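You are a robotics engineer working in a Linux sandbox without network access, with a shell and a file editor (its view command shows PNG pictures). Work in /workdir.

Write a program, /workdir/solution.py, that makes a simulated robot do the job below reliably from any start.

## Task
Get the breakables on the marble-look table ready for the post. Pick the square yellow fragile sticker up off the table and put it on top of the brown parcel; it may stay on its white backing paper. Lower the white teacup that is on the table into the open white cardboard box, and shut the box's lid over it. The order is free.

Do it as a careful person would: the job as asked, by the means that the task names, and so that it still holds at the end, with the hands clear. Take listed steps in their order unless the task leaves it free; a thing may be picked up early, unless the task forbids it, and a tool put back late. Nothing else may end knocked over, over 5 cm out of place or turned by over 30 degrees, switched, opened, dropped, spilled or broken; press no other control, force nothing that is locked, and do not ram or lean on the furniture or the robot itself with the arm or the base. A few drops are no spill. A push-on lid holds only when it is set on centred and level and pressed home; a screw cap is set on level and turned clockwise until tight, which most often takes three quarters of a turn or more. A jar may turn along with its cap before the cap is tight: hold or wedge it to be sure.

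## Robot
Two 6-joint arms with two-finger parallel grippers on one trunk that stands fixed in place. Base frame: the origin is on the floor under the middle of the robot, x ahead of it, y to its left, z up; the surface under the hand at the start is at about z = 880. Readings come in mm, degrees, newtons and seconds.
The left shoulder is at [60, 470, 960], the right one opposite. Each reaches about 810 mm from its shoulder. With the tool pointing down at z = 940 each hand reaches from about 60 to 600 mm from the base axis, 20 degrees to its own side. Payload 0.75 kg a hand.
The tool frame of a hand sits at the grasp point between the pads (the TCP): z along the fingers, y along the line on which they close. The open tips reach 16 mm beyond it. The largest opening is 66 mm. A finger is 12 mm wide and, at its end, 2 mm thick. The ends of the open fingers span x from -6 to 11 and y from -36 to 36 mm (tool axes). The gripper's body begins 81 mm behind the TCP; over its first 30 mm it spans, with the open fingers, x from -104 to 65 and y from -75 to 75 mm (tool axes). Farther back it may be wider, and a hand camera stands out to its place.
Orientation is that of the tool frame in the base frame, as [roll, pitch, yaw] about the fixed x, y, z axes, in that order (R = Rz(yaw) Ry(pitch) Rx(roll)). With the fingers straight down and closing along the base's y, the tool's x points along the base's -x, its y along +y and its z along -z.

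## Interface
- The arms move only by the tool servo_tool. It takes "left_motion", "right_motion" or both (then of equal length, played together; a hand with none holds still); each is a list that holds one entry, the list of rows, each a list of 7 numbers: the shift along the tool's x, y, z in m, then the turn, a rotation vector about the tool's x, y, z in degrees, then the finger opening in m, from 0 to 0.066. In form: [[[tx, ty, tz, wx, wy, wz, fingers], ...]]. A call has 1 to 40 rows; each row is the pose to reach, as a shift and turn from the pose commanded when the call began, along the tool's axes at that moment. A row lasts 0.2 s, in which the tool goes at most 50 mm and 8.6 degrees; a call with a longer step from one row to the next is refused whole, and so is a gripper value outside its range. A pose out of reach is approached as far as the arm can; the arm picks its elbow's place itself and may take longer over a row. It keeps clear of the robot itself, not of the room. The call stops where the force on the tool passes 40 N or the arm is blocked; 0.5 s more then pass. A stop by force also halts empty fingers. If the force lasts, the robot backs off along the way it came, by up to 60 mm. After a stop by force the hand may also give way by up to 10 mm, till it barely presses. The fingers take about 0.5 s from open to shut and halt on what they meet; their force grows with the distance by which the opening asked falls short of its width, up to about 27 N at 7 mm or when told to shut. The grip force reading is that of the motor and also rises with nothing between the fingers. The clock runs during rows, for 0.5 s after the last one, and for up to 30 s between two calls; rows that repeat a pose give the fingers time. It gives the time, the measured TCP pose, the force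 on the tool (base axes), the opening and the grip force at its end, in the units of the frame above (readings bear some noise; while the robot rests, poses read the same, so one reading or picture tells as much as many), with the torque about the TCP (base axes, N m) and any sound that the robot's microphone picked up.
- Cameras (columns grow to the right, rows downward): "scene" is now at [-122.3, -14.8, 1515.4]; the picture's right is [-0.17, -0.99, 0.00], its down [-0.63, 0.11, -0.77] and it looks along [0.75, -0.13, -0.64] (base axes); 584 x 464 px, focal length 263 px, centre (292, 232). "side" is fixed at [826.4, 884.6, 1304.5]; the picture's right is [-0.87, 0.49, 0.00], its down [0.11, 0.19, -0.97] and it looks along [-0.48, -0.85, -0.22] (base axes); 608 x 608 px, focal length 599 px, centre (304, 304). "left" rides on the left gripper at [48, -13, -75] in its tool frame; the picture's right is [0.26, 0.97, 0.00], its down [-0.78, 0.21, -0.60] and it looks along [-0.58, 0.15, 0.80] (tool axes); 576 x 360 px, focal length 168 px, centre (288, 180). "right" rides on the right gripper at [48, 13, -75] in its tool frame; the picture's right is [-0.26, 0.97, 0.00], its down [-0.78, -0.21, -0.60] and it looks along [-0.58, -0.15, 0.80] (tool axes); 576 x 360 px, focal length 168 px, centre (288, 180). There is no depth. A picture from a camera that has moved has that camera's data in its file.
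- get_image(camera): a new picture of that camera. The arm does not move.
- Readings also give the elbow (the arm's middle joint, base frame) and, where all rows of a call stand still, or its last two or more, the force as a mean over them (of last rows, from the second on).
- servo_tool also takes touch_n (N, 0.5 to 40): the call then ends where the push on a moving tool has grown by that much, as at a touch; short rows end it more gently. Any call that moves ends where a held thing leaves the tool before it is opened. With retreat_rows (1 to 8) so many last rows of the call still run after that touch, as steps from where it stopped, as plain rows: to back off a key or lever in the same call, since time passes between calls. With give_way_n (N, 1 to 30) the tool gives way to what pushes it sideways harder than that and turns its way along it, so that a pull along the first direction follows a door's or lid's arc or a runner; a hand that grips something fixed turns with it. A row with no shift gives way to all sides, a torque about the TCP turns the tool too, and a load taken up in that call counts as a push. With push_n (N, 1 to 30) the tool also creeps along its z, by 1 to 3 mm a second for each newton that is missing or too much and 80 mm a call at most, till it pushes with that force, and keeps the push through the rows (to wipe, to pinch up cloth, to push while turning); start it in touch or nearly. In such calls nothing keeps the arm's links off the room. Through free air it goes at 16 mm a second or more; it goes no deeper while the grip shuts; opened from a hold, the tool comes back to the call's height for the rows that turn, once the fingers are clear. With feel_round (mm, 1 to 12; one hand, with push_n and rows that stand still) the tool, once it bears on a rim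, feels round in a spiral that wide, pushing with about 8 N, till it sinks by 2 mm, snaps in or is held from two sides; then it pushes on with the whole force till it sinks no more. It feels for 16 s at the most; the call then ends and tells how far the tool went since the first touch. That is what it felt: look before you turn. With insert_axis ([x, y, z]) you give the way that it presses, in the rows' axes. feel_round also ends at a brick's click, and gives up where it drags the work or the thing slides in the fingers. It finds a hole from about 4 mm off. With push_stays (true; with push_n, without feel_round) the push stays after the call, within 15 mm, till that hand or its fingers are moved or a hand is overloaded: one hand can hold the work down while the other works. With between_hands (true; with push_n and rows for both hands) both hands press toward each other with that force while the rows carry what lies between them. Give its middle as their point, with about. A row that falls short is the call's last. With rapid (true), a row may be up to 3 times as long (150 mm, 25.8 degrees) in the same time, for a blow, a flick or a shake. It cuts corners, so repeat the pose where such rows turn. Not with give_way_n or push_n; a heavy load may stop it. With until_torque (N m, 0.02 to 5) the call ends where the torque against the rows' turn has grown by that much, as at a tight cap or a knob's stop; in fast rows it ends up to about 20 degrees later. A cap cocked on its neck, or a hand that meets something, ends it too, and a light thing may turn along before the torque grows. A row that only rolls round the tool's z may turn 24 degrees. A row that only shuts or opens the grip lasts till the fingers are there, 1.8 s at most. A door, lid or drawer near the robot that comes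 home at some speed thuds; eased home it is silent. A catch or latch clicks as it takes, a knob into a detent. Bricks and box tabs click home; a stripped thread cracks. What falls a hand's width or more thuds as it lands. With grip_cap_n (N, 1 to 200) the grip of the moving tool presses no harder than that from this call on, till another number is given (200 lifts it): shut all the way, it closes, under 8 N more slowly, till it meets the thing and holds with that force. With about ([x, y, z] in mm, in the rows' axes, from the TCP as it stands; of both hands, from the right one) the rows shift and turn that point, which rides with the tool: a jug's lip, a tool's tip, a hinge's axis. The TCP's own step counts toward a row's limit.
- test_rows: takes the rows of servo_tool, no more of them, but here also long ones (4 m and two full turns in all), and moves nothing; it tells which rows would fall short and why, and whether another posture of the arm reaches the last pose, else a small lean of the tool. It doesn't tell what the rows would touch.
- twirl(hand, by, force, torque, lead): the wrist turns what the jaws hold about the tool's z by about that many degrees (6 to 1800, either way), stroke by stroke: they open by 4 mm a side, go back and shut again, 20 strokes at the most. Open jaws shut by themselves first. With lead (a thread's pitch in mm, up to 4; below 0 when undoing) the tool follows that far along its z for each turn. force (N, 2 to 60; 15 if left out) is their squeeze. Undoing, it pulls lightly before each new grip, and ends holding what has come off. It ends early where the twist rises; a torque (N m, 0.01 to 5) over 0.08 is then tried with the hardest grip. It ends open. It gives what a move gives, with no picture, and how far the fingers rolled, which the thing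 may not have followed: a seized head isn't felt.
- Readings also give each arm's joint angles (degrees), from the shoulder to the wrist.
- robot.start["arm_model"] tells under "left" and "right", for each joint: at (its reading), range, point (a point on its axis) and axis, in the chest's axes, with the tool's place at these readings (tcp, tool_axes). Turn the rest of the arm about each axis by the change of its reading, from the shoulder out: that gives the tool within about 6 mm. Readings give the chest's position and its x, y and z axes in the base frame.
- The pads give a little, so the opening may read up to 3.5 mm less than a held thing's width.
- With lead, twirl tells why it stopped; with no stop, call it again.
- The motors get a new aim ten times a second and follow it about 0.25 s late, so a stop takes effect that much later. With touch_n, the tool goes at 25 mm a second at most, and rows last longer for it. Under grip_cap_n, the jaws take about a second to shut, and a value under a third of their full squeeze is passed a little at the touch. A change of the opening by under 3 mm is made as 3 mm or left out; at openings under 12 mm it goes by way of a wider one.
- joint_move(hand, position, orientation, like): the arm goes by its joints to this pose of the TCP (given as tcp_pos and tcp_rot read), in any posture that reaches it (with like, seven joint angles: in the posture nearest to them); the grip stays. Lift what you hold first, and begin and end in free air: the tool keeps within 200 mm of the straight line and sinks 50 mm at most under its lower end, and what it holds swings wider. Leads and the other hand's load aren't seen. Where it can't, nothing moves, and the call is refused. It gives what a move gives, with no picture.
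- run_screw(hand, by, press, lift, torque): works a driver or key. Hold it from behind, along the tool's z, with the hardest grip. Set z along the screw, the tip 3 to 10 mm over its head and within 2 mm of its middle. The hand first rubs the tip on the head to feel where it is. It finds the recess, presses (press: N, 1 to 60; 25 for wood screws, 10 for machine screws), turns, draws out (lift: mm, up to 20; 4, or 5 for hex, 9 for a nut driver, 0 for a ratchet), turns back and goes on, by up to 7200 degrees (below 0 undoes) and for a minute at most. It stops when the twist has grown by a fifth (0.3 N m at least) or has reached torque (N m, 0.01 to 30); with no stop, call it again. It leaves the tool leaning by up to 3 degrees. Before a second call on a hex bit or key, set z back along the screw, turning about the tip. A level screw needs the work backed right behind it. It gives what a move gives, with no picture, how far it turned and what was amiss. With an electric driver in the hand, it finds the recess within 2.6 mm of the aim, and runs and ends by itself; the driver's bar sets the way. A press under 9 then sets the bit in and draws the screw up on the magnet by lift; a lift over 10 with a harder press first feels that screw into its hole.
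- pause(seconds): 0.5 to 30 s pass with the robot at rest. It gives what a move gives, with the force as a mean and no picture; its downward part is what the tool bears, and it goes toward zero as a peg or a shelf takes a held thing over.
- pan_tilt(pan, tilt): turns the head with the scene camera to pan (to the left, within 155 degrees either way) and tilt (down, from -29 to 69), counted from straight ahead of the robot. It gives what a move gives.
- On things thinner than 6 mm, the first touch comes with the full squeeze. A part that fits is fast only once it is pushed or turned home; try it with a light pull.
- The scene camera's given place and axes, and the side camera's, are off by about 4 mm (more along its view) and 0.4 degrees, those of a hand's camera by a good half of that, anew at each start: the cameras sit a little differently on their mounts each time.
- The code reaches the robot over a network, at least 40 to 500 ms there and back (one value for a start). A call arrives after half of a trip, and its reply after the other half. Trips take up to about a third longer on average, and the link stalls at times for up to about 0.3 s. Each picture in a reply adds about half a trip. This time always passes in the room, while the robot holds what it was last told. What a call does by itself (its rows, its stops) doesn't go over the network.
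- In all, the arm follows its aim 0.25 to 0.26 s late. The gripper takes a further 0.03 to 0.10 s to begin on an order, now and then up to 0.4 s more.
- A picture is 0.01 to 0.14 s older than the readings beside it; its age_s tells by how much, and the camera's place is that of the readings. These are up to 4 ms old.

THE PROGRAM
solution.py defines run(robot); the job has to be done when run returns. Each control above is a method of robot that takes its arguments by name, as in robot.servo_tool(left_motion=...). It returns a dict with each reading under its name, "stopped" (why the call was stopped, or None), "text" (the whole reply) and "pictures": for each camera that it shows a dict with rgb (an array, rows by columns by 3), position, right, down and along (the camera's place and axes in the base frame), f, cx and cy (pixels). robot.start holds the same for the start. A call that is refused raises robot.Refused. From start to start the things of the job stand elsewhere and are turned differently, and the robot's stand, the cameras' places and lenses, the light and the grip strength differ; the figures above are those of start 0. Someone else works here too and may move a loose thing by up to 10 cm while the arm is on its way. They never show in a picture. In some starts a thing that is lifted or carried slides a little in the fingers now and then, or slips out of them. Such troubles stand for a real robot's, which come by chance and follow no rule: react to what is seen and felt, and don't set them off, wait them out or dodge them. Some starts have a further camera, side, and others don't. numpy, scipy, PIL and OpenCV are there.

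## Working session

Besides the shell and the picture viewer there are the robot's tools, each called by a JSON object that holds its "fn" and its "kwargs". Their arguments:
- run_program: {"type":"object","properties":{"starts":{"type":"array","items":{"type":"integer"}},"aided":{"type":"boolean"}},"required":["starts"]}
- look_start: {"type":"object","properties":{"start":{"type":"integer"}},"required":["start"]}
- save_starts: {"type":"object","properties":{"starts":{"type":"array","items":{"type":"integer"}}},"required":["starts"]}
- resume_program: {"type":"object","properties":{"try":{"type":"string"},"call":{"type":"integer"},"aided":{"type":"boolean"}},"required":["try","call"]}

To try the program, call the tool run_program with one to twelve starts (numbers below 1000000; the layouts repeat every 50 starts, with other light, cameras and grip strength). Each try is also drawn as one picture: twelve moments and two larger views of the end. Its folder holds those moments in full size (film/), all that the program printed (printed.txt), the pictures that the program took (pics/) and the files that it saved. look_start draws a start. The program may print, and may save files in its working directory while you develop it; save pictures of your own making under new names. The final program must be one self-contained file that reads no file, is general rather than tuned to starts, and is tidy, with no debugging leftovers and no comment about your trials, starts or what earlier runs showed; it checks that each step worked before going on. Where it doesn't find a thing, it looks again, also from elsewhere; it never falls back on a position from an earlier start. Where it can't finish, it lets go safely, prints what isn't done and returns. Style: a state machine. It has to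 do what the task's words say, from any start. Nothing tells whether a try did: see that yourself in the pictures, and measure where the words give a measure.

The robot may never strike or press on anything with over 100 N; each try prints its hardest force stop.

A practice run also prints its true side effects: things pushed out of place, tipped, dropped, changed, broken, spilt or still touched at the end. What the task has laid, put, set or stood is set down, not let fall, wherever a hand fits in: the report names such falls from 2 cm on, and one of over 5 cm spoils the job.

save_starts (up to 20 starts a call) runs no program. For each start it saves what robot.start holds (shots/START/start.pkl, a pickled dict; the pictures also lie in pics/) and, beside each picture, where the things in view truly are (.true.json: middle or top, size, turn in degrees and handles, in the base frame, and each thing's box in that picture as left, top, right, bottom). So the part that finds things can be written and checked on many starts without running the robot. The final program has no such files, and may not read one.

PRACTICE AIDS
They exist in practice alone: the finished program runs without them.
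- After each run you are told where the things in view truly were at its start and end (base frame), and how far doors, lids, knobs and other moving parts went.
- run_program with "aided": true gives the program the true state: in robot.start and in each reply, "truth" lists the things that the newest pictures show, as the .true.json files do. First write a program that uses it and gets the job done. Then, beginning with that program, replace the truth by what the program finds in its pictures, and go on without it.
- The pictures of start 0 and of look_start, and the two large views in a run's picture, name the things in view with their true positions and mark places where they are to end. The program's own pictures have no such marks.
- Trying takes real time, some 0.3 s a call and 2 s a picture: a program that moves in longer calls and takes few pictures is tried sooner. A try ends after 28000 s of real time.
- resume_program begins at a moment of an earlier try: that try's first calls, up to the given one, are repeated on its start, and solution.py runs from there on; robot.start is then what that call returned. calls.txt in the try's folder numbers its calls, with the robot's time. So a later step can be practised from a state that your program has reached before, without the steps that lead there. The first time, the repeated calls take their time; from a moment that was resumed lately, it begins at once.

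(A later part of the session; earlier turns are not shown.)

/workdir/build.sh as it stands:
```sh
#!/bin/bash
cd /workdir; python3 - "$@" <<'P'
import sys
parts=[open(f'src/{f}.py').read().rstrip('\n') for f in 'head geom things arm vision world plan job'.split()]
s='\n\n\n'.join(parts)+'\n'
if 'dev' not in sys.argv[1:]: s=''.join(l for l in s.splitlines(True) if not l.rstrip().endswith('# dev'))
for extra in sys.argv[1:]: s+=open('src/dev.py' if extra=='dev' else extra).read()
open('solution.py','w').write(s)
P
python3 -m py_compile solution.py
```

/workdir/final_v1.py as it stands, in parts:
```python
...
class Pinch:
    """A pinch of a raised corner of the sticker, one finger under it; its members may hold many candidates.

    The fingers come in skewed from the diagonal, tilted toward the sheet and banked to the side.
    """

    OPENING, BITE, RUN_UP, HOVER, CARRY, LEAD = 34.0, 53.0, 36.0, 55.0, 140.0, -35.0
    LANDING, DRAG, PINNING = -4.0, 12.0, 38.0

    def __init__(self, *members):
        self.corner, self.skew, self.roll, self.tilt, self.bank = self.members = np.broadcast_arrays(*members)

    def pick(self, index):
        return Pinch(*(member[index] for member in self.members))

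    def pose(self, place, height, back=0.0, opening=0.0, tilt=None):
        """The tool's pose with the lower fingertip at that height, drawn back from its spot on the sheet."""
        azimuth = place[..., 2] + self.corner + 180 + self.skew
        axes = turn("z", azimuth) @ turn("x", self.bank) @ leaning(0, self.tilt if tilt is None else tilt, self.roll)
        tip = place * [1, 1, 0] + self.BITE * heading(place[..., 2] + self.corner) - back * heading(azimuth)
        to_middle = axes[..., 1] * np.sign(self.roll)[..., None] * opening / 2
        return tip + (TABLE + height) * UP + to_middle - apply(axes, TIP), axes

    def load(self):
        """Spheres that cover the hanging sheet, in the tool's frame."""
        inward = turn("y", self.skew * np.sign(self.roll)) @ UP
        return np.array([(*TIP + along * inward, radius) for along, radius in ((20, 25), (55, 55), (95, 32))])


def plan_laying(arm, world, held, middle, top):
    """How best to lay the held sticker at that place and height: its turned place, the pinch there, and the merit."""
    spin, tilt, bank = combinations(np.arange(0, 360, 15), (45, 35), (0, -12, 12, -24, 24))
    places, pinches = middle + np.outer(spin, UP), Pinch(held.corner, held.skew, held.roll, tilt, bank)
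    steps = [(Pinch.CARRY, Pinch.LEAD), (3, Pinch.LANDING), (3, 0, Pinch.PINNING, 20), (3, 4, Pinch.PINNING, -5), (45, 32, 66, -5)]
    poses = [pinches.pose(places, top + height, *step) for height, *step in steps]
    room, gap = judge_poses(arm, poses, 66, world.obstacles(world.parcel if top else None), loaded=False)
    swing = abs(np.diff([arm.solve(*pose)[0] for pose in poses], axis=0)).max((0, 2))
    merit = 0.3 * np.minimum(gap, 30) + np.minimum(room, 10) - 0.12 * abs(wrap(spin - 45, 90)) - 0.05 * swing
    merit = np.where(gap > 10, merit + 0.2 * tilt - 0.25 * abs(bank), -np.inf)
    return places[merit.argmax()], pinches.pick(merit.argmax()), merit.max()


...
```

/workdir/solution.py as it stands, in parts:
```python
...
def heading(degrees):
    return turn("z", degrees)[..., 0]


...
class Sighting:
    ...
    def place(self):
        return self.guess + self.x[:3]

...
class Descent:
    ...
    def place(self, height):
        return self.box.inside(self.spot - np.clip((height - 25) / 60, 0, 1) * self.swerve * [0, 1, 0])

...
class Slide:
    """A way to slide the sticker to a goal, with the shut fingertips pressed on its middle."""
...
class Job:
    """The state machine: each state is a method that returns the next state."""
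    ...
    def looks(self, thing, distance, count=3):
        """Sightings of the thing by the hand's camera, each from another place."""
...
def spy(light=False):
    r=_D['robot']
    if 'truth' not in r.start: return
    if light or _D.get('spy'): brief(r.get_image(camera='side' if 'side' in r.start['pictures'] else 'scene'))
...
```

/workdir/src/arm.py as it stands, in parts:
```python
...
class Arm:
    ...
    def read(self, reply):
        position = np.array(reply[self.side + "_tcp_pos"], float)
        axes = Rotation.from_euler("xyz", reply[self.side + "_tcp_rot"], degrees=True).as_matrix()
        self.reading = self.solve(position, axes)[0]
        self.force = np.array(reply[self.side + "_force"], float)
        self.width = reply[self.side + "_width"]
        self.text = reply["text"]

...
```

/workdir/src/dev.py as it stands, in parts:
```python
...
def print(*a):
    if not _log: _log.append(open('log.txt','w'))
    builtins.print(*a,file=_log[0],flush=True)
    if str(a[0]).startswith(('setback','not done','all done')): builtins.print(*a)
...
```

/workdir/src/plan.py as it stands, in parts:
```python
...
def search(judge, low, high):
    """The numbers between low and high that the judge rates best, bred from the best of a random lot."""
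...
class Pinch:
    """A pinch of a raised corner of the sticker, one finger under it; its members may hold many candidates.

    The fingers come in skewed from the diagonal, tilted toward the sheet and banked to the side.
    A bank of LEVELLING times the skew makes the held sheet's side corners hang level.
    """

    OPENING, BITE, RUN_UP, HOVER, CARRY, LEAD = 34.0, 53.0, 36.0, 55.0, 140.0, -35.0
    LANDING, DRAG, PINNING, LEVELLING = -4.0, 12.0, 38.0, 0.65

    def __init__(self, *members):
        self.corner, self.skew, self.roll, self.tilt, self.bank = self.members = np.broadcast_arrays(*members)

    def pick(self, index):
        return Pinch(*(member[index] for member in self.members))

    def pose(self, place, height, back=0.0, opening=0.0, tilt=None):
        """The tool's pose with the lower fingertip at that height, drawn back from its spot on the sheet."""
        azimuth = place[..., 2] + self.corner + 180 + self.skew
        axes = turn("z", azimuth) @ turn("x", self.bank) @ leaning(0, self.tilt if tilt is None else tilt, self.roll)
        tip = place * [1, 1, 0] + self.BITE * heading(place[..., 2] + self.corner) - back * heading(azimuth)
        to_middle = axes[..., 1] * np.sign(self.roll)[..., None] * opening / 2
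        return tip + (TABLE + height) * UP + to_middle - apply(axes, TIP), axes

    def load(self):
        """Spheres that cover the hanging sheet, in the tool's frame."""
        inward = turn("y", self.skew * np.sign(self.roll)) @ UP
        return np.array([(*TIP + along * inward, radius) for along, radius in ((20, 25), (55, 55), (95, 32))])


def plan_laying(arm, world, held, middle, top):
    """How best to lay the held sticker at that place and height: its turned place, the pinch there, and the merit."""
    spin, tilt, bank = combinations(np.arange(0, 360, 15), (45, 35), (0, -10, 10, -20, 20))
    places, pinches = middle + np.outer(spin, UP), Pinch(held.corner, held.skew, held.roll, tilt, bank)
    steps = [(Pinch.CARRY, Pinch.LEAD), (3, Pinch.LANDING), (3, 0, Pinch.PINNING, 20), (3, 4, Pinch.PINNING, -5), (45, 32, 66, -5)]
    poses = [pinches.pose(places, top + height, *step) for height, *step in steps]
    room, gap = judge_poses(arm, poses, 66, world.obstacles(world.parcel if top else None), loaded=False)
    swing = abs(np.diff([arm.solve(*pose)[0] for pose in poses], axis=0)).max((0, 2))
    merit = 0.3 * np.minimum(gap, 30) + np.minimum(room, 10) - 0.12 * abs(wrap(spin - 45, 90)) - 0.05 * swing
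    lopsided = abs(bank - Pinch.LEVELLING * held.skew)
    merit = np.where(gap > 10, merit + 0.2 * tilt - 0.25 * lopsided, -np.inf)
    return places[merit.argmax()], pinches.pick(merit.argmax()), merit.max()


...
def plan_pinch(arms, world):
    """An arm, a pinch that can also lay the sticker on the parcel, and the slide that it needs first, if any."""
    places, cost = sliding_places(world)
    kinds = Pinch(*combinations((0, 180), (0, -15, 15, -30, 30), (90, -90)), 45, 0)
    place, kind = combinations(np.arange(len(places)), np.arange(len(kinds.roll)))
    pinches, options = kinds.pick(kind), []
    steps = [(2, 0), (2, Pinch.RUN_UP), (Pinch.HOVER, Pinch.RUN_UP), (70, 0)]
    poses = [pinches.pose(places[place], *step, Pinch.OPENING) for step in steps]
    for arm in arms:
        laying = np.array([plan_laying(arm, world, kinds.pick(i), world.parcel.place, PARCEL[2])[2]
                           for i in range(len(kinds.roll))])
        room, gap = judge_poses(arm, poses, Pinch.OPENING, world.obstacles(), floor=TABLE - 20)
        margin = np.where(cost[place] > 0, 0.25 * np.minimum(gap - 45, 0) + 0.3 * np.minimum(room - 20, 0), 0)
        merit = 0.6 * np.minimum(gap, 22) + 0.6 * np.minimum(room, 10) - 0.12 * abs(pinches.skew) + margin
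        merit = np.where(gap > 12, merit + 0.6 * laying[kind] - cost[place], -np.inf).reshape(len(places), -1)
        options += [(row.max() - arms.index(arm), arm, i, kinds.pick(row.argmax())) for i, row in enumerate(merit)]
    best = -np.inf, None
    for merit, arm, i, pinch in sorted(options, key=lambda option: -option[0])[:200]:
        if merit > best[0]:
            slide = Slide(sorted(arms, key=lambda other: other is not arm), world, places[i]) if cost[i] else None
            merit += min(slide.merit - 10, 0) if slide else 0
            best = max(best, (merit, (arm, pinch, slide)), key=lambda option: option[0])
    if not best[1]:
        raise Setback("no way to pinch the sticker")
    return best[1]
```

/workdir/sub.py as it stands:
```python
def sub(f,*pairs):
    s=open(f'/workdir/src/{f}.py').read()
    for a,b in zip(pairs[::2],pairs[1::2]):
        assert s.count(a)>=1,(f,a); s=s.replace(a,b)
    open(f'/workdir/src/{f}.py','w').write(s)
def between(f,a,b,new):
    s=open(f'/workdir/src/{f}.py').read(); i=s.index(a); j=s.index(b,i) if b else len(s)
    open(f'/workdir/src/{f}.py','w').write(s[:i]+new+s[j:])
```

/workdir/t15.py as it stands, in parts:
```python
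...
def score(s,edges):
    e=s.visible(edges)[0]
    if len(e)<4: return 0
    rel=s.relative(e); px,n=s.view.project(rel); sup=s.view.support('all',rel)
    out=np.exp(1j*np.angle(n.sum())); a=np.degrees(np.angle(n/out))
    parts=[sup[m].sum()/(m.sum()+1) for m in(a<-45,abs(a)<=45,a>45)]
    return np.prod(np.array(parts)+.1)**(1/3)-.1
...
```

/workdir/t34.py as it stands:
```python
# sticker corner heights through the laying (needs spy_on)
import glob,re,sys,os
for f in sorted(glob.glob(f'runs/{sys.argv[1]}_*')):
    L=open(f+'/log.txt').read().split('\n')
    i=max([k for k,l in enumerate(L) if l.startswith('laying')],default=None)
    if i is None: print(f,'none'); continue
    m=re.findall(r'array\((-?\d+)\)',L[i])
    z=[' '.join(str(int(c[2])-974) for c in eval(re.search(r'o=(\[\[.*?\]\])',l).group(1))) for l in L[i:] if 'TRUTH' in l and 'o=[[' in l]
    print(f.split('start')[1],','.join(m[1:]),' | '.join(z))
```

View /workdir/tmp.png

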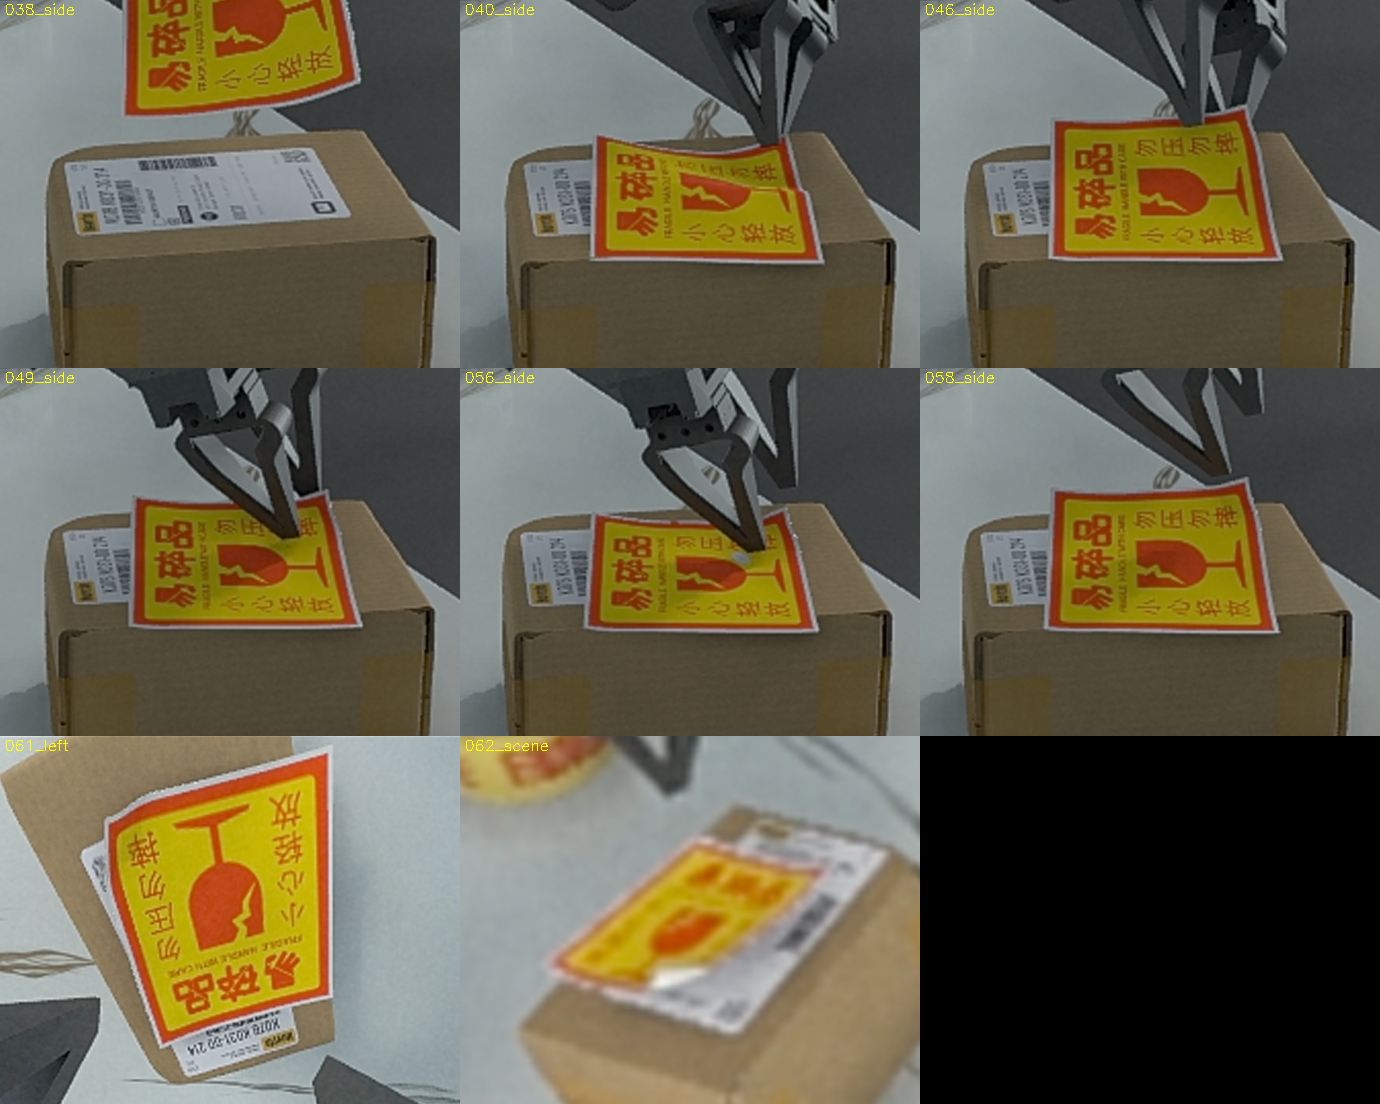

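```bash
cd /workdir && python3 - <<'P'
from sub import *
sub('plan','''    A bank of LEVELLING times the skew makes the held sheet's side corners hang level.
''','')
sub('plan','LANDING, DRAG, PINNING, LEVELLING = -4.0, 12.0, 38.0, 0.65','LANDING, DRAG, PINNING = -4.0, 12.0, 38.0')
sub('plan','(0, -10, 10, -20, 20))','(0, -12, 12, -24, 24))')
sub('plan','''    lopsided = abs(bank - Pinch.LEVELLING * held.skew)
    merit = np.where(gap > 10, merit + 0.2 * tilt - 0.25 * lopsided, -np.inf)''','''    merit = np.where(gap > 10, merit + 0.2 * tilt - 0.25 * abs(bank), -np.inf)''')
P
cat t22.py; ./build.sh; for r in 024 027 030 031 032 033 034; do for d in runs/${r}_*; do l=$(grep '^laying' $d/log.txt 2>/dev/null | tail -1 | grep -o 'array([-0-9]*)' | tr -d 'ary()' | tr '\n' ','); echo "$d $l"; done; done | head -5
```

```text
from devlib import *
for s in map(int,sys.argv[1:]) if sys.argv[1:] else range(40):
    W,arms,d,T=world_of(s); t0=time.time(); W.box.lid=0
    try:
        arm,p,sl=plan_pinch(arms,W); _,lp,ml=plan_laying(arm,W,p,W.parcel.place,94); pl=sl.goal if sl else W.sticker.place
        o=f"{arm.side} corner {wrap(p.corner+pl[2]):.0f} skew {p.skew} roll {p.roll} lay {ml:.0f} tilt {lp.tilt} bank {lp.bank}"
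        if sl:
            o+=f" SLIDE {sl.goal-sl.start} {sl.arm.side} tilt {np.degrees(np.arccos(-sl.axes[2,2])):.0f} m {sl.merit:.0f}"
            W.sticker.place=pl+[8,-8,5]; o+=' again' if plan_pinch(arms,W)[2] else ''
    except Setback as e: o=e
    print(s,o,'%.0fs'%(time.time()-t0))
runs/024_start0 0,0,-90,45,0,
runs/024_start1 0,0,-90,45,0,
runs/024_start14 0,30,-90,45,0,
runs/024_start16 0,-30,-90,45,12,
runs/024_start2 0,15,-90,45,0,
```

```bash
cd /workdir && export OMP_NUM_THREADS=1 && python3 t22.py > a.txt 2>&1; python3 - <<'P'
from sub import *
sub('plan','- 0.12 * abs(pinches.skew) + margin','- 0.009 * pinches.skew ** 2 + margin')
P
./build.sh; python3 t22.py > b.txt 2>&1; diff <(sed 's/ [0-9]*s$//' a.txt) <(sed 's/ [0-9]*s$//' b.txt) | grep '^[<>]' | cut -c1-150; grep -c SLIDE a.txt b.txt; grep -c 'skew -\?30' a.txt b.txt
```

```text
< 5 left corner 137 skew -15 roll -90 lay 27 tilt 45 bank 0 SLIDE [75. 50.  0.] left tilt 0 m 15
> 5 left corner 137 skew 0 roll -90 lay 27 tilt 45 bank 0 SLIDE [ 50. 125.   0.] left tilt 0 m 16
< 7 left corner 137 skew 30 roll 90 lay 25 tilt 45 bank 0
> 7 left corner 137 skew 15 roll 90 lay 27 tilt 45 bank 0
< 10 left corner 137 skew -30 roll -90 lay 26 tilt 45 bank 0 SLIDE [75. 50.  0.] left tilt 36 m 11
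< 11 left corner 137 skew -30 roll -90 lay 26 tilt 45 bank 0 SLIDE [50.  0.  0.] left tilt 36 m 11
< 12 left corner 137 skew 30 roll 90 lay 27 tilt 45 bank 0
> 10 left corner 137 skew -15 roll -90 lay 26 tilt 45 bank 0 SLIDE [100.  75.   0.] left tilt 36 m 10
> 11 left corner 97 skew 0 roll -90 lay 27 tilt 45 bank 0 SLIDE [  0.   0. -40.] left tilt 36 m 10
> 12 left corner 157 skew 15 roll 90 lay 27 tilt 45 bank 0 SLIDE [-25.   0.  20.] left tilt 12 m 15
< 15 left corner 137 skew -15 roll -90 lay 26 tilt 45 bank 0 SLIDE [50. 50.  0.] left tilt 12 m 14
< 16 left corner 137 skew -30 roll -90 lay 23 tilt 45 bank 12
> 15 left corner 117 skew 0 roll -90 lay 26 tilt 45 bank 0 SLIDE [ 25.  25. -20.] left tilt 12 m 14
> 16 left corner 137 skew -15 roll -90 lay 23 tilt 45 bank 12
< 23 right corner 157 skew 30 roll -90 lay 26 tilt 45 bank 0 SLIDE [-25.  25.  20.] left tilt 36 m 6
> 23 right corner 177 skew 0 roll -90 lay 27 tilt 45 bank 0 SLIDE [-25.  25.  40.] left tilt 36 m 5
< 26 left corner 137 skew -30 roll -90 lay 26 tilt 45 bank 0 SLIDE [ 75. -25.   0.] left tilt 36 m 11
< 27 left corner 137 skew -30 roll -90 lay 26 tilt 45 bank 0 SLIDE [50. 50.  0.] left tilt 36 m 9
> 26 left corner 157 skew 0 roll 90 lay 27 tilt 45 bank 0 SLIDE [-75. -75.  20.] left tilt 24 m 14
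> 27 left corner 117 skew 0 roll -90 lay 26 tilt 45 bank 0 SLIDE [ 25. 100. -20.] left tilt 36 m 9
< 32 left corner 137 skew -30 roll -90 lay 27 tilt 45 bank 0
> 32 left corner 137 skew -15 roll -90 lay 27 tilt 45 bank 0
< 34 left corner 137 skew -30 roll -90 lay 26 tilt 45 bank 0 SLIDE [25. 25.  0.] left tilt 36 m 12
< 35 left corner 137 skew -30 roll -90 lay 19 tilt 45 bank 24
> 34 left corner 97 skew 0 roll -90 lay 26 tilt 45 bank 0 SLIDE [  0.   0. -40.] left tilt 36 m 10
> 35 left corner 137 skew 15 roll -90 lay 17 tilt 45 bank 24
< 38 left corner 137 skew -30 roll -90 lay 26 tilt 45 bank 0
> 38 left corner 137 skew -15 roll -90 lay 26 tilt 45 bank 0
a.txt:19
b.txt:20
a.txt:18
b.txt:6
```

```bash
cd /workdir && python3 - <<'P'
import glob,re,numpy as np
for f in sorted(glob.glob('runs/0[23]*_*/log.txt')):
    if int(f[5:8])<24: continue
    L=open(f).read().split('\n'); last=None; pend=None; out=[]
    for l in L:
        m=re.match(r'\s+sight (left|right) sticker\*? \[(.*?)\] score.*?err (\[.*?\]|None)',l)
        if m and m.group(3)!='None':
            p=np.array(m.group(2).split(),float)-np.array(m.group(3)[1:-1].split(),float)
            if pend is not None and pend[2]: 
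                d=p-pend[1]; d[2]=(d[2]+45)%90-45
                out.append(f"want {pend[0]} got {d.round()}"); pend=None
            last=p
        m=re.match(r"pinch .*array\(\[(.*?)\]\), array",l)
        if m: pend=[np.array(m.group(1).split(','),float),last,False]
        if l.startswith('touch') and pend: pend[1]=last; pend[2]=True
    if out: print(f[5:-8],' ; '.join(out))
P
```

```text
024_start0 want [ 25. 125. -20.] got [ 22. 123. -20.]
024_start1 want [100.  25. -20.] got [100.  21. -21.]
024_start2 want [-25.   0.  40.] got [-26.   4.  14.]
024_start23 want [-25.  25.  20.] got [-23.  21.  20.]
024_start4 want [ 50. 100.   0.] got [50. 96. -1.]
024_start5 want [ 50. 100.   0.] got [55. 95. -0.]
025_start0 want [ 25. 125. -20.] got [ 19. 124. -20.]
025_start14 want [  0.   0. -20.] got [  0.   0. -20.]
025_start15 want [50. 50.  0.] got [2. 6. 1.] ; want [25. 75.  0.] got [23. 74. -0.]
025_start3 want [  0. 125.   0.] got [  0. 119.  -0.]
026_start1 want [100.  25. -20.] got [ 98.  30. -10.]
026_start15 want [50. 50.  0.] got [46. 50.  1.]
026_start22 want [25. 50.  0.] got [22. 48.  0.]
026_start23 want [-25.  25.  20.] got [-26.  24.  20.]
026_start4 want [ 50. 100.   0.] got [47. 87. -2.]
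027_start113 want [ 50.   0. -20.] got [ 50.  -3. -12.]
027_start126 want [ 75. -25.   0.] got [ 77. -24.  -5.]
027_start127 want [25. 75.  0.] got [24. 72. -0.]
027_start128 want [ 50.   0. -20.] got [ 45.   0. -16.]
030_start113 want [ 50.   0. -20.] got [ 48.   0. -17.]
030_start127 want [25. 75.  0.] got [25. 72.  0.]
030_start133 want [ 50.  75. -20.] got [53. 76. -8.]
030_start136 want [ 75.  75. -20.] got [ 74.  73. -15.]
032_start303 want [  0. 125.   0.] got [ -1. 121.   0.]
032_start304 want [ 50.   0. -20.] got [-3.  4. 14.] ; want [ 50. -25. -40.] got [ -4.  -2. -18.] ; want [ 50.   0. -20.] got [ 49. -13. -19.]
032_start305 want [ 75. 100.   0.] got [74. 98. -0.]
032_start306 want [  0.  50. -20.] got [  0.  47. -20.]
032_start309 want [ 0.  0. 40.] got [-1. -3.  8.] ; want [-150.  -50.    0.] got [-151.  -48.   -0.]
032_start311 want [50.  0.  0.] got [52. -3. -0.]
032_start315 want [50. 50.  0.] got [48. 47. -0.]
033_start304 want [-175. -175.    0.] got [-167. -175.  -11.]
033_start323 want [-25.  25.  40.] got [-24.  23.  36.]
033_start324 want [100. 100.   0.] got [ 89. 100.   6.]
033_start326 want [ 75. -50. -20.] got [ 74. -47. -20.]
033_start333 want [ 50.  75. -20.] got [ 45.  72. -31.]
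033_start336 want [ 75.  75. -20.] got [76. 72. -8.]
```

```bash
cd /workdir && cp runs/035_start312/solution.py solution.py && cat >> solution.py <<'P'

def _check(self):
    sticker, parcel = self.world.sticker, self.world.parcel
    next(self.looks(sticker, 190))
    _D['n'] = _D.get('n', 0) + 1
    spy(True)
    if _D['n'] <= 2:
        way = heading((parcel.place + self.spin)[2] + self.hold.corner)[:2] * (16 if _D['n'] == 1 else -16)
        print("tug", way)
        self.slide = Slide([self.arm], self.world, np.r_[sticker.place[:2] + way, sticker.place[2]])
        if np.isfinite(self.slide.merit):
            return self.slide_sticker
    self.done.add(self.STICKER)
    return self.choose
_check.__name__ = 'check_sticker'
Job.check_sticker = _check
Job.MOST_STATES = 30
P
python3 -m py_compile solution.py
```

```text
(no output)
```

{"fn": "run_program", "kwargs": {"starts": [312,322,417,431], "aided": true}}

```text
start 312: the program ran to its end; ended at 108 s after 89 calls; force stops 0; side effects: none; picture: runs/036_start312/film.png
truly, at the start (base frame, mm): fragile sticker middle [500.0, 120.0, 883.0], its own corners [[548.0, 171.0, 884.0], [450.0, 166.0, 895.0], [452.0, 69.0, 884.0], [551.0, 73.0, 893.0]], 100% lying open; small parcel middle [392.0, 313.0, 927.0], turned -110.0 degrees; teacup middle [273.0, -261.0, 911.0], turned 75.0 degrees; white mailer box lid middle [443.0, -88.0, 1033.0], turned to 105.0 degrees (shut 0.0, open 115.0)
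truly, at the end (base frame, mm): fragile sticker middle [399.0, 332.0, 980.0], its own corners [[374.0, 397.0, 975.0], [341.0, 314.0, 1001.0], [424.0, 267.0, 990.0], [464.0, 356.0, 978.0]], 100% lying open; small parcel middle [389.0, 314.0, 927.0], turned -110.0 degrees; teacup middle [273.0, -261.0, 911.0], turned 75.0 degrees; white mailer box lid middle [443.0, -88.0, 1033.0], turned to 105.0 degrees (shut 0.0, open 115.0); white backing paper middle [399.0, 332.0, 980.0], its own corners [[373.0, 400.0, 975.0], [340.0, 314.0, 1003.0], [425.0, 264.0, 991.0], [467.0, 357.0, 978.0]], 100% lying open
truly, parts that move: white mailer box lid turns from 0 (shut) to 115 (open) degrees: 105 at the start, 105 to 105 on the way, 105 at the end
all done

start 322: the program ran to its end; ended at 129 s after 102 calls; force stops 0; side effects: none; picture: runs/036_start322/film.png
truly, at the start (base frame, mm): fragile sticker middle [500.0, 20.0, 883.0], its own corners [[548.0, 71.0, 884.0], [450.0, 66.0, 895.0], [452.0, -31.0, 884.0], [551.0, -27.0, 893.0]], 100% lying open; small parcel middle [348.0, -39.0, 927.0], turned -11.0 degrees; teacup middle [255.0, -298.0, 911.0], turned 62.0 degrees; white mailer box top [555.0, -244.0, 882.0], turned 1.0 degrees; white mailer box lid middle [554.0, -161.0, 1033.0], turned to 105.0 degrees (shut 0.0, open 115.0); mailer box middle [555.0, -244.0, 917.0], turned 1.0 degrees
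truly, at the end (base frame, mm): fragile sticker middle [303.0, 36.0, 982.0], its own corners [[359.0, 76.0, 995.0], [263.0, 87.0, 988.0], [246.0, -5.0, 974.0], [340.0, -21.0, 1001.0]], 100% lying open; small parcel middle [317.0, 42.0, 927.0], turned -9.0 degrees; teacup middle [255.0, -298.0, 911.0], turned 62.0 degrees; white mailer box lid middle [554.0, -161.0, 1033.0], turned to 105.0 degrees (shut 0.0, open 115.0)
truly, parts that move: white mailer box lid turns from 0 (shut) to 115 (open) degrees: 105 at the start, 105 to 105 on the way, 105 at the end
all done

start 417: the program ran to its end; ended at 116 s after 87 calls; force stops 0; side effects: none; picture: runs/036_start417/film.png
truly, at the start (base frame, mm): fragile sticker middle [550.0, 70.0, 883.0], its own corners [[598.0, 121.0, 884.0], [500.0, 116.0, 895.0], [502.0, 18.0, 884.0], [601.0, 23.0, 893.0]], 100% lying open; small parcel middle [329.0, 28.0, 927.0], turned -144.0 degrees; teacup middle [350.0, -337.0, 911.0], turned 152.0 degrees; white mailer box top [594.0, -332.0, 882.0], turned -11.0 degrees; white mailer box lid middle [609.0, -251.0, 1033.0], turned to 105.0 degrees (shut 0.0, open 115.0); mailer box middle [594.0, -332.0, 917.0], turned -11.0 degrees
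truly, at the end (base frame, mm): fragile sticker middle [318.0, 20.0, 981.0], its own corners [[332.0, 89.0, 991.0], [253.0, 32.0, 989.0], [305.0, -49.0, 974.0], [384.0, 5.0, 1000.0]], 100% lying open; small parcel middle [330.0, 26.0, 927.0], turned -144.0 degrees; teacup middle [350.0, -337.0, 911.0], turned 152.0 degrees; white mailer box top [594.0, -332.0, 882.0], turned -11.0 degrees; white mailer box lid middle [609.0, -251.0, 1033.0], turned to 105.0 degrees (shut 0.0, open 115.0)
truly, parts that move: white mailer box lid turns from 0 (shut) to 115 (open) degrees: 105 at the start, 105 to 105 on the way, 105 at the end
all done

start 431: the program ran to its end; ended at 118 s after 81 calls; force stops 0; side effects: none; picture: runs/036_start431/film.png
truly, at the start (base frame, mm): fragile sticker middle [500.0, -30.0, 883.0], its own corners [[548.0, 21.0, 884.0], [450.0, 16.0, 895.0], [452.0, -81.0, 884.0], [551.0, -77.0, 893.0]], 100% lying open; small parcel middle [298.0, -55.0, 927.0], turned 80.0 degrees; teacup middle [331.0, -485.0, 911.0], turned -94.0 degrees; white mailer box top [533.0, -455.0, 882.0], turned 12.0 degrees; white mailer box lid middle [515.0, -374.0, 1033.0], turned to 105.0 degrees (shut 0.0, open 115.0); mailer box middle [533.0, -455.0, 917.0], turned 12.0 degrees
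truly, at the end (base frame, mm): fragile sticker middle [302.0, -74.0, 980.0], its own corners [[306.0, -5.0, 991.0], [237.0, -73.0, 994.0], [297.0, -144.0, 975.0], [371.0, -79.0, 988.0]], 100% lying open; small parcel middle [299.0, -58.0, 927.0], turned 81.0 degrees; teacup middle [331.0, -485.0, 911.0], turned -94.0 degrees; white mailer box top [533.0, -455.0, 882.0], turned 12.0 degrees; white mailer box lid middle [515.0, -374.0, 1033.0], turned to 105.0 degrees (shut 0.0, open 115.0); mailer box middle [533.0, -455.0, 917.0], turned 12.0 degrees
truly, parts that move: white mailer box lid turns from 0 (shut) to 115 (open) degrees: 105 at the start, 105 to 105 on the way, 105 at the end
all done
```

```bash
cd /workdir && python3 t34.py 036 | cut -c1-300; for s in 312 322 417 431; do echo == $s; sed -n '/^laying/,$p' runs/036_start$s/log.txt | grep -E 'TRUTH|tug|touch' | tail -11 | cut -c1-170; done
```

```text
312 30,90,45,20 92 141 110 74 | -2 15 13 1 | 0 32 22 1 | 1 22 16 1 | 1 12 6 1 | 0 29 21 1 | 0 29 21 1 | 1 20 7 2 | 1 19 9 7 | 0 28 19 3 | 1 20 8 7 | 1 18 8 6 | 1 27 16 4
322 -30,-90,45,-20 117 155 113 88 | 5 22 5 23 | 20 17 0 25 | 13 16 0 22 | 14 16 0 24 | 21 14 0 25 | 21 14 0 25 | 15 18 0 12 | 14 18 0 12 | 20 13 0 27 | 12 15 0 14 | 14 17 0 11 | 21 14 0 27
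417 -15,90,45,-10 113 156 122 91 | 4 28 4 13 | 4 23 6 16 | 9 32 0 21 | 7 19 0 15 | 17 18 0 24 | 17 18 0 24 | 8 20 0 14 | 8 17 0 13 | 15 14 0 26 | 9 17 0 13 | 8 17 0 12 | 17 15 0 26
431 -30,90,45,-20 103 146 107 77 | 7 18 10 29 | 5 18 8 21 | 5 23 5 14 | 5 19 6 17 | 5 21 5 13 | 5 21 5 13 | 8 18 6 11 | 6 20 5 11 | 16 17 1 17 | 11 20 2 10 | 9 20 2 11 | 17 20 1 14
== 312
   TRUTH c=[399,332,981] o=[[382,400,974],[340,322,1003],[417,265,995],[467,348,975]] | c=[395,314,927] y=-111 t=0 | lid 105.0
tug [-15.8  -2.7]
touch -1.4112574683258572
   TRUTH c=[399,331,976] o=[[382,400,975],[340,318,994],[416,263,981],[468,348,976]] | c=[395,314,927] y=-111 t=0 | lid 105.0
   TRUTH c=[384,330,977] o=[[369,399,975],[324,318,993],[399,262,983],[452,346,981]] | c=[384,314,927] y=-110 t=0 | lid 105.0
   TRUTH c=[385,331,981] o=[[369,399,974],[325,322,1002],[400,263,993],[453,346,977]] | c=[384,314,927] y=-110 t=0 | lid 105.0
tug [15.8  2.7]
touch -2.746199630229853
   TRUTH c=[385,330,977] o=[[369,399,975],[325,318,994],[400,262,982],[453,346,981]] | c=[384,314,927] y=-110 t=0 | lid 105.0
   TRUTH c=[398,331,976] o=[[374,397,975],[340,311,992],[423,265,982],[464,356,980]] | c=[389,314,927] y=-110 t=0 | lid 105.0
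   TRUTH c=[399,332,980] o=[[374,397,975],[341,314,1001],[424,267,990],[464,356,978]] | c=[389,314,927] y=-110 t=0 | lid 105.0
== 322
   TRUTH c=[301,40,982] o=[[360,76,995],[265,94,988],[241,5,974],[334,-19,999]] | c=[315,48,927] y=-10 t=0 | lid 105.0
tug [-9.2 13.1]
touch -2.1259800159807583
   TRUTH c=[302,39,978] o=[[362,73,989],[266,91,992],[241,4,974],[337,-20,986]] | c=[315,48,927] y=-10 t=0 | lid 105.0
   TRUTH c=[297,49,977] o=[[351,92,988],[253,94,992],[243,4,974],[341,-4,986]] | c=[313,49,927] y=-10 t=0 | lid 105.0
   TRUTH c=[296,50,982] o=[[349,95,994],[252,98,987],[242,5,974],[337,-3,1001]] | c=[313,49,927] y=-10 t=0 | lid 105.0
tug [  9.2 -13.1]
touch -3.377384363650549
   TRUTH c=[297,49,977] o=[[351,93,986],[253,96,989],[242,5,974],[340,-4,988]] | c=[313,49,927] y=-10 t=0 | lid 105.0
   TRUTH c=[304,35,977] o=[[361,74,988],[264,84,991],[246,-5,974],[344,-22,985]] | c=[317,42,927] y=-10 t=0 | lid 105.0
   TRUTH c=[303,36,982] o=[[359,76,995],[263,87,988],[246,-5,974],[340,-21,1001]] | c=[317,42,927] y=-9 t=0 | lid 105.0
== 417
   TRUTH c=[324,17,981] o=[[346,83,991],[261,36,992],[302,-50,974],[387,-6,998]] | c=[330,26,927] y=-144 t=0 | lid 105.0
tug [-15.9   2. ]
touch 2.4203298650063516
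   TRUTH c=[325,17,977] o=[[347,83,982],[263,36,994],[302,-50,974],[390,-5,988]] | c=[330,26,927] y=-144 t=0 | lid 105.0
   TRUTH c=[314,22,977] o=[[322,92,982],[248,28,991],[306,-48,974],[382,15,987]] | c=[330,26,927] y=-144 t=0 | lid 105.0
   TRUTH c=[313,22,981] o=[[319,92,989],[247,28,988],[306,-48,974],[380,14,1000]] | c=[330,26,927] y=-144 t=0 | lid 105.0
tug [15.9 -2.1]
touch 2.513729597363408
   TRUTH c=[314,22,977] o=[[323,91,983],[249,27,991],[306,-48,974],[383,14,987]] | c=[330,26,927] y=-144 t=0 | lid 105.0
   TRUTH c=[319,20,977] o=[[334,89,982],[255,32,991],[305,-49,974],[387,6,986]] | c=[330,26,927] y=-144 t=0 | lid 105.0
   TRUTH c=[318,20,981] o=[[332,89,991],[253,32,989],[305,-49,974],[384,5,1000]] | c=[330,26,927] y=-144 t=0 | lid 105.0
== 431
   TRUTH c=[306,-67,977] o=[[299,3,979],[243,-75,995],[313,-137,979],[374,-60,987]] | c=[298,-57,927] y=80 t=0 | lid 105.0
tug [-14.9  -5.7]
touch 4.257786901659415
   TRUTH c=[307,-70,977] o=[[300,-1,982],[242,-77,992],[313,-140,980],[375,-63,985]] | c=[299,-57,927] y=81 t=0 | lid 105.0
   TRUTH c=[294,-74,977] o=[[287,-4,980],[231,-81,994],[301,-144,979],[363,-66,985]] | c=[299,-57,927] y=81 t=0 | lid 105.0
   TRUTH c=[293,-74,980] o=[[285,-4,990],[228,-83,991],[300,-144,975],[362,-68,991]] | c=[299,-57,927] y=81 t=0 | lid 105.0
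tug [14.9  5.8]
touch 5.929405792436228
   TRUTH c=[294,-75,977] o=[[288,-6,985],[231,-85,994],[301,-145,976],[363,-68,984]] | c=[299,-58,927] y=81 t=0 | lid 105.0
   TRUTH c=[302,-74,977] o=[[306,-4,983],[238,-72,994],[297,-144,976],[371,-78,985]] | c=[299,-58,927] y=81 t=0 | lid 105.0
   TRUTH c=[302,-74,980] o=[[306,-5,991],[237,-73,994],[297,-144,975],[371,-79,988]] | c=[299,-58,927] y=81 t=0 | lid 105.0
```

```bash
cd /workdir && cat > t35.py <<'P'
import glob,re,sys,numpy as np
def rot(a): a=np.radians(a); return np.array([[np.cos(a),-np.sin(a)],[np.sin(a),np.cos(a)]])
rows=[]
for f in sorted(glob.glob('runs/0[23]*_*/log.txt')):
    if int(f[5:8])<int(sys.argv[1]): continue
    L=open(f).read().split('\n')
    i=max([k for k,l in enumerate(L) if l.startswith('laying')],default=None)
    if i is None: continue
    m=list(map(int,re.findall(r'array\((-?\d+)\)',L[i])))
    pl=np.array(re.search(r'\[(.*?)\]',L[i]).group(1).split(),float)
    S=P=None; sc=None
    for l in L[i:]:
        if l.startswith('state: check_sticker'): S=P=None; chk=True; sc=0
        g=re.match(r'\s+sight (left|right|scene) (sticker|parcel)\*? \[(.*?)\] score (\S+).*?err (\[.*?\])',l)
        if g and sc is not None:
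            p=np.array(g.group(3).split(),float)-np.array(g.group(5)[1:-1].split(),float)
            if g.group(2)=='sticker' and S is None: S=p; sc=float(g.group(4))
            if g.group(2)=='parcel' and P is None: P=p
        if S is not None and P is not None: break
    if S is None or P is None: continue
    az=pl[2]+m[0]
    off=rot(-az)@(S-P)[:2]; dy=(S[2]-pl[2]+45)%90-45
    cs=np.array([rot(-P[2])@((S-P)[:2]+rot(S[2]+90*k)@[69,0]) for k in range(4)])
    over=(abs(cs)-[59,85]).max()
    print(f[5:-8].ljust(13),'skew %3d roll %3d tilt %d bank %3d'%tuple(m[1:]),'plan-mis %3.0f'%((pl[2]-P[2])%90-45),'off %4.0f %4.0f dyaw %3.0f'%(*off,dy),'over %3.0f'%over,'score',sc)
P
python3 t35.py 24 | sort -k3,3n | cut -c1-130
```

```text
024_start16   skew -30 roll -90 tilt 45 bank  12 plan-mis  -1 off    3    9 dyaw  14 over   8 score 0.84
024_start22   skew -30 roll -90 tilt 45 bank  12 plan-mis  -1 off   11    4 dyaw   3 over   2 score 0.77
024_start31   skew -30 roll -90 tilt 45 bank   0 plan-mis   0 off    4   12 dyaw   3 over  -2 score 0.92
025_start14   skew -30 roll  90 tilt 45 bank   0 plan-mis  -1 off   -7   10 dyaw   3 over   3 score 0.9
025_start35   skew -30 roll -90 tilt 45 bank  24 plan-mis   2 off   -5    2 dyaw  17 over   5 score 0.68
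027_start108  skew -30 roll -90 tilt 45 bank   0 plan-mis  -1 off   -0   10 dyaw  -7 over   3 score 0.85
027_start110  skew -30 roll -90 tilt 45 bank   0 plan-mis   1 off   -2    3 dyaw   2 over  -7 score 0.9
027_start119  skew -30 roll -90 tilt 45 bank   0 plan-mis   0 off   -3    4 dyaw   9 over   3 score 0.93
027_start125  skew -30 roll -90 tilt 45 bank   0 plan-mis   2 off   -3    9 dyaw   5 over   4 score 0.91
030_start132  skew -30 roll -90 tilt 45 bank   0 plan-mis  -1 off   -9   10 dyaw  16 over  14 score 0.91
030_start134  skew -30 roll -90 tilt 45 bank   0 plan-mis   0 off   -4   13 dyaw   8 over   8 score 0.87
030_start135  skew -30 roll -90 tilt 45 bank  12 plan-mis -16 off    8   -5 dyaw   6 over  -2 score 0.74
030_start137  skew -30 roll -90 tilt 45 bank  24 plan-mis  15 off   -0   13 dyaw  20 over  20 score 0.87
032_start314  skew -30 roll  90 tilt 45 bank   0 plan-mis   0 off   -6   13 dyaw   3 over   6 score 0.91
032_start316  skew -30 roll -90 tilt 45 bank  12 plan-mis   0 off  -15   12 dyaw  11 over   0 score 0.89
032_start320  skew -30 roll -90 tilt 45 bank  24 plan-mis  30 off  -13    4 dyaw  19 over  21 score 0.87
032_start322  skew -30 roll -90 tilt 45 bank  12 plan-mis -15 off    2    7 dyaw  11 over  -0 score 0.79
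033_start331  skew -30 roll -90 tilt 45 bank  12 plan-mis -16 off    1   -3 dyaw  19 over  -5 score 0.89
033_start335  skew -30 roll -90 tilt 45 bank  12 plan-mis -15 off   -2    7 dyaw  -3 over   7 score 0.66
033_start337  skew -30 roll -90 tilt 45 bank  24 plan-mis  14 off   -7   -8 dyaw  12 over  10 score 0.8
033_start338  skew -30 roll -90 tilt 45 bank   0 plan-mis  -0 off   -1   10 dyaw  -4 over   0 score 0.91
034_start135  skew -30 roll -90 tilt 45 bank  24 plan-mis  -1 off   -2   -6 dyaw  16 over   6 score 0.87
034_start322  skew -30 roll -90 tilt 45 bank  12 plan-mis  -2 off    1   10 dyaw  11 over   5 score 0.92
034_start335  skew -30 roll -90 tilt 45 bank  24 plan-mis  -0 off   -7    5 dyaw  18 over   4 score 0.9
035_start108  skew -30 roll -90 tilt 45 bank -20 plan-mis  -1 off    2   13 dyaw -13 over  12 score 0.87
035_start322  skew -30 roll -90 tilt 35 bank -20 plan-mis -32 off   13   19 dyaw -15 over  18 score 0.81
035_start431  skew -30 roll  90 tilt 45 bank -20 plan-mis -15 off   -3   11 dyaw -10 over  14 score 0.91
036_start322  skew -30 roll -90 tilt 45 bank -20 plan-mis   0 off    1   16 dyaw  -4 over   5 score 0.8
036_start431  skew -30 roll  90 tilt 45 bank -20 plan-mis -13 off   -4   12 dyaw -15 over  16 score 0.86
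024_start20   skew -15 roll -90 tilt 45 bank  24 plan-mis  15 off   -0  -13 dyaw  22 over  16 score 0.87
024_start4    skew -15 roll -90 tilt 45 bank   0 plan-mis  -0 off   -1    6 dyaw  -2 over  -4 score 0.94
026_start22   skew -15 roll -90 tilt 45 bank   0 plan-mis  -0 off  -11   10 dyaw   0 over  -9 score 0.95
026_start4    skew -15 roll -90 tilt 45 bank   0 plan-mis  -0 off  -14    7 dyaw  -2 over   6 score 0.94
027_start117  skew -15 roll  90 tilt 45 bank -24 plan-mis -44 off    3    8 dyaw -17 over  10 score 0.88
027_start118  skew -15 roll -90 tilt 45 bank   0 plan-mis   0 off   -8   -1 dyaw  -3 over  -2 score 0.94
027_start121  skew -15 roll -90 tilt 45 bank   0 plan-mis   1 off   -4    3 dyaw  14 over   1 score 0.9
027_start126  skew -15 roll -90 tilt 45 bank   0 plan-mis  -0 off  -11    9 dyaw  -1 over  -7 score 0.94
027_start127  skew -15 roll -90 tilt 45 bank   0 plan-mis -15 off   -8    3 dyaw   0 over   9 score 0.92
030_start117  skew -15 roll -90 tilt 45 bank   0 plan-mis   1 off   -3    8 dyaw  -0 over  -2 score 0.93
030_start127  skew -15 roll -90 tilt 45 bank   0 plan-mis -16 off   -5   -1 dyaw   0 over   5 score 0.92
030_start129  skew -15 roll -90 tilt 45 bank   0 plan-mis  -0 off   -3    6 dyaw  -0 over  -3 score 0.92
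030_start130  skew -15 roll -90 tilt 45 bank   0 plan-mis  -1 off    5    8 dyaw  -8 over   6 score 0.91
030_start139  skew -15 roll -90 tilt 45 bank   0 plan-mis  -0 off   -9   17 dyaw  -2 over  10 score 0.94
032_start311  skew -15 roll -90 tilt 45 bank   0 plan-mis  14 off   -3    6 dyaw  -1 over  -0 score 0.92
033_start329  skew -15 roll -90 tilt 45 bank   0 plan-mis  -0 off   -5    8 dyaw  -3 over   2 score 0.94
033_start339  skew -15 roll -90 tilt 45 bank   0 plan-mis  -1 off   -5   10 dyaw   5 over   3 score 0.94
035_start416  skew -15 roll -90 tilt 35 bank -20 plan-mis  -0 off   10   19 dyaw -26 over  13 score 0.83
035_start417  skew -15 roll  90 tilt 45 bank -10 plan-mis   1 off    5   10 dyaw -12 over   8 score 0.72
036_start417  skew -15 roll  90 tilt 45 bank -10 plan-mis   1 off    5   10 dyaw -11 over   7 score 0.81
024_start0    skew   0 roll -90 tilt 45 bank   0 plan-mis  -2 off    8    6 dyaw   2 over  -0 score 0.9
024_start1    skew   0 roll -90 tilt 45 bank   0 plan-mis   1 off    3   10 dyaw   2 over  -3 score 0.91
024_start5    skew   0 roll -90 tilt 45 bank   0 plan-mis  -1 off    3    3 dyaw  -1 over  -9 score 0.93
025_start0    skew   0 roll -90 tilt 45 bank   0 plan-mis  -1 off    1    3 dyaw   2 over  -6 score 0.88
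025_start15   skew   0 roll -90 tilt 45 bank   0 plan-mis   1 off    8    5 dyaw   3 over   2 score 0.92
025_start3    skew   0 roll -90 tilt 45 bank   0 plan-mis   1 off  -11    7 dyaw   8 over  -1 score 0.9
025_start37   skew   0 roll -90 tilt 45 bank  24 plan-mis   0 off  -14  -12 dyaw  21 over   5 score 0.88
026_start1    skew   0 roll -90 tilt 45 bank   0 plan-mis  -0 off    0    6 dyaw   4 over  -4 score 0.92
026_start15   skew   0 roll -90 tilt 45 bank   0 plan-mis   1 off    9    6 dyaw  -0 over   1 score 0.91
027_start113  skew   0 roll -90 tilt 45 bank   0 plan-mis  -0 off    9    2 dyaw   1 over  -5 score 0.92
027_start128  skew   0 roll -90 tilt 45 bank   0 plan-mis  -1 off    6   -1 dyaw   3 over  -3 score 0.93
030_start113  skew   0 roll -90 tilt 45 bank   0 plan-mis  -0 off    6    3 dyaw   0 over  -8 score 0.93
030_start133  skew   0 roll -90 tilt 45 bank   0 plan-mis   0 off   -0   -8 dyaw  11 over   4 score 0.81
030_start136  skew   0 roll -90 tilt 45 bank   0 plan-mis  -0 off    8    2 dyaw  13 over   4 score 0.84
032_start303  skew   0 roll -90 tilt 45 bank   0 plan-mis  -0 off   -1   -5 dyaw   4 over  -3 score 0.94
032_start305  skew   0 roll -90 tilt 45 bank   0 plan-mis  -0 off  -20   -1 dyaw   2 over   5 score 0.86
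032_start306  skew   0 roll -90 tilt 45 bank  24 plan-mis   0 off   -5  -10 dyaw  20 over   7 score 0.9
032_start309  skew   0 roll  90 tilt 45 bank   0 plan-mis   0 off   -3   -0 dyaw  -4 over  -4 score 0.89
032_start315  skew   0 roll -90 tilt 45 bank   0 plan-mis   2 off   11    2 dyaw  13 over  10 score 0.87
033_start323  skew   0 roll -90 tilt 45 bank   0 plan-mis  -0 off   -6   -8 dyaw   9 over  -3 score 0.91
033_start324  skew   0 roll -90 tilt 45 bank   0 plan-mis   0 off    6   -0 dyaw  -0 over  -6 score 0.91
033_start326  skew   0 roll -90 tilt 45 bank   0 plan-mis  -0 off    5    2 dyaw  -0 over  -5 score 0.94
033_start333  skew   0 roll -90 tilt 45 bank   0 plan-mis   1 off    3   -2 dyaw   0 over  -6 score 0.92
033_start336  skew   0 roll -90 tilt 45 bank   0 plan-mis  -0 off    9    2 dyaw   1 over  -5 score 0.93
024_start2    skew  15 roll -90 tilt 45 bank   0 plan-mis  -1 off   -1   -4 dyaw   0 over  -8 score 0.91
033_start304  skew  15 roll  90 tilt 45 bank   0 plan-mis   1 off   -1  -11 dyaw  -1 over  -2 score 0.92
035_start335  skew  15 roll -90 tilt 45 bank  20 plan-mis  31 off    2   -6 dyaw  20 over  16 score 0.91
024_start14   skew  30 roll -90 tilt 45 bank   0 plan-mis  -1 off    0   -7 dyaw   4 over  -3 score 0.95
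024_start23   skew  30 roll -90 tilt 45 bank   0 plan-mis  -0 off   -8  -10 dyaw  -6 over  -4 score 0.9
026_start14   skew  30 roll -90 tilt 45 bank   0 plan-mis  -2 off   -5  -15 dyaw   5 over  -1 score 0.94
026_start23   skew  30 roll -90 tilt 45 bank   0 plan-mis  -1 off   -3  -12 dyaw   1 over  -3 score 0.93
027_start107  skew  30 roll  90 tilt 45 bank   0 plan-mis -18 off  -10   -4 dyaw   2 over  10 score 0.88
032_start312  skew  30 roll  90 tilt 45 bank   0 plan-mis   2 off   -8  -11 dyaw  -3 over   4 score 0.77
034_start312  skew  30 roll  90 tilt 45 bank   0 plan-mis   3 off   -9   -3 dyaw  -3 over  -1 score 0.8
035_start312  skew  30 roll  90 tilt 45 bank  20 plan-mis -12 off   -7  -15 dyaw   1 over  15 score 0.71
035_start402  skew  30 roll -90 tilt 45 bank  20 plan-mis   2 off   -4  -10 dyaw  -1 over  -5 score 0.93
036_start312  skew  30 roll  90 tilt 45 bank  20 plan-mis -12 off   -8  -17 dyaw  -0 over  17 score 0.75
```

```bash
cd /workdir && python3 t35.py 24 > a.txt; python3 - <<'P'
import numpy as np,re
R=[]
for l in open('/workdir/a.txt'):
    t=l.split(); R.append([float(t[i]) for i in (2,4,6,8,10,12,13,15,17,19)])
R=np.array(R); skew,roll,tilt,bank,mis,al,lat,dy,over,sc=R.T
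for name,A in (('full',np.c_[skew*0+1,skew,bank,abs(skew),np.sign(roll),45-tilt]),('small',np.c_[skew*0+1,skew,bank]),('noconst',np.c_[skew,bank])):
    for n,y in (('along',al),('lat',lat),('dyaw',dy)):
        c=np.linalg.lstsq(A,y,rcond=None)[0]; print(name,n,c.round(2),'sd %.1f -> %.1f'%(np.sqrt((y**2).mean()),(y-A@c).std()))
print('over>3',(over>3).mean(),len(R)); print('low score share with over>3',(sc[over>3]<0.82).mean(),'else',(sc[over<=3]<0.82).mean())
P
```

```text
full along [-0.12 -0.03 -0.1  -0.13 -0.86  1.09] sd 6.9 -> 6.0
full lat [ 0.97 -0.29 -0.33 -0.03 -0.39  0.52] sd 8.9 -> 4.6
full dyaw [ 0.75 -0.06  0.59 -0.07 -2.06 -1.13] sd 9.7 -> 5.2
small along [-1.37 -0.02 -0.16] sd 6.9 -> 6.4
small lat [ 0.89 -0.29 -0.35] sd 8.9 -> 4.7
small dyaw [ 0.52 -0.06  0.66] sd 9.7 -> 5.7
noconst along [ 0.01 -0.18] sd 6.9 -> 6.5
noconst lat [-0.31 -0.33] sd 8.9 -> 4.7
noconst dyaw [-0.07  0.67] sd 9.7 -> 5.7
over>3 0.45348837209302323 86
low score share with over>3 0.28205128205128205 else 0.0851063829787234
```

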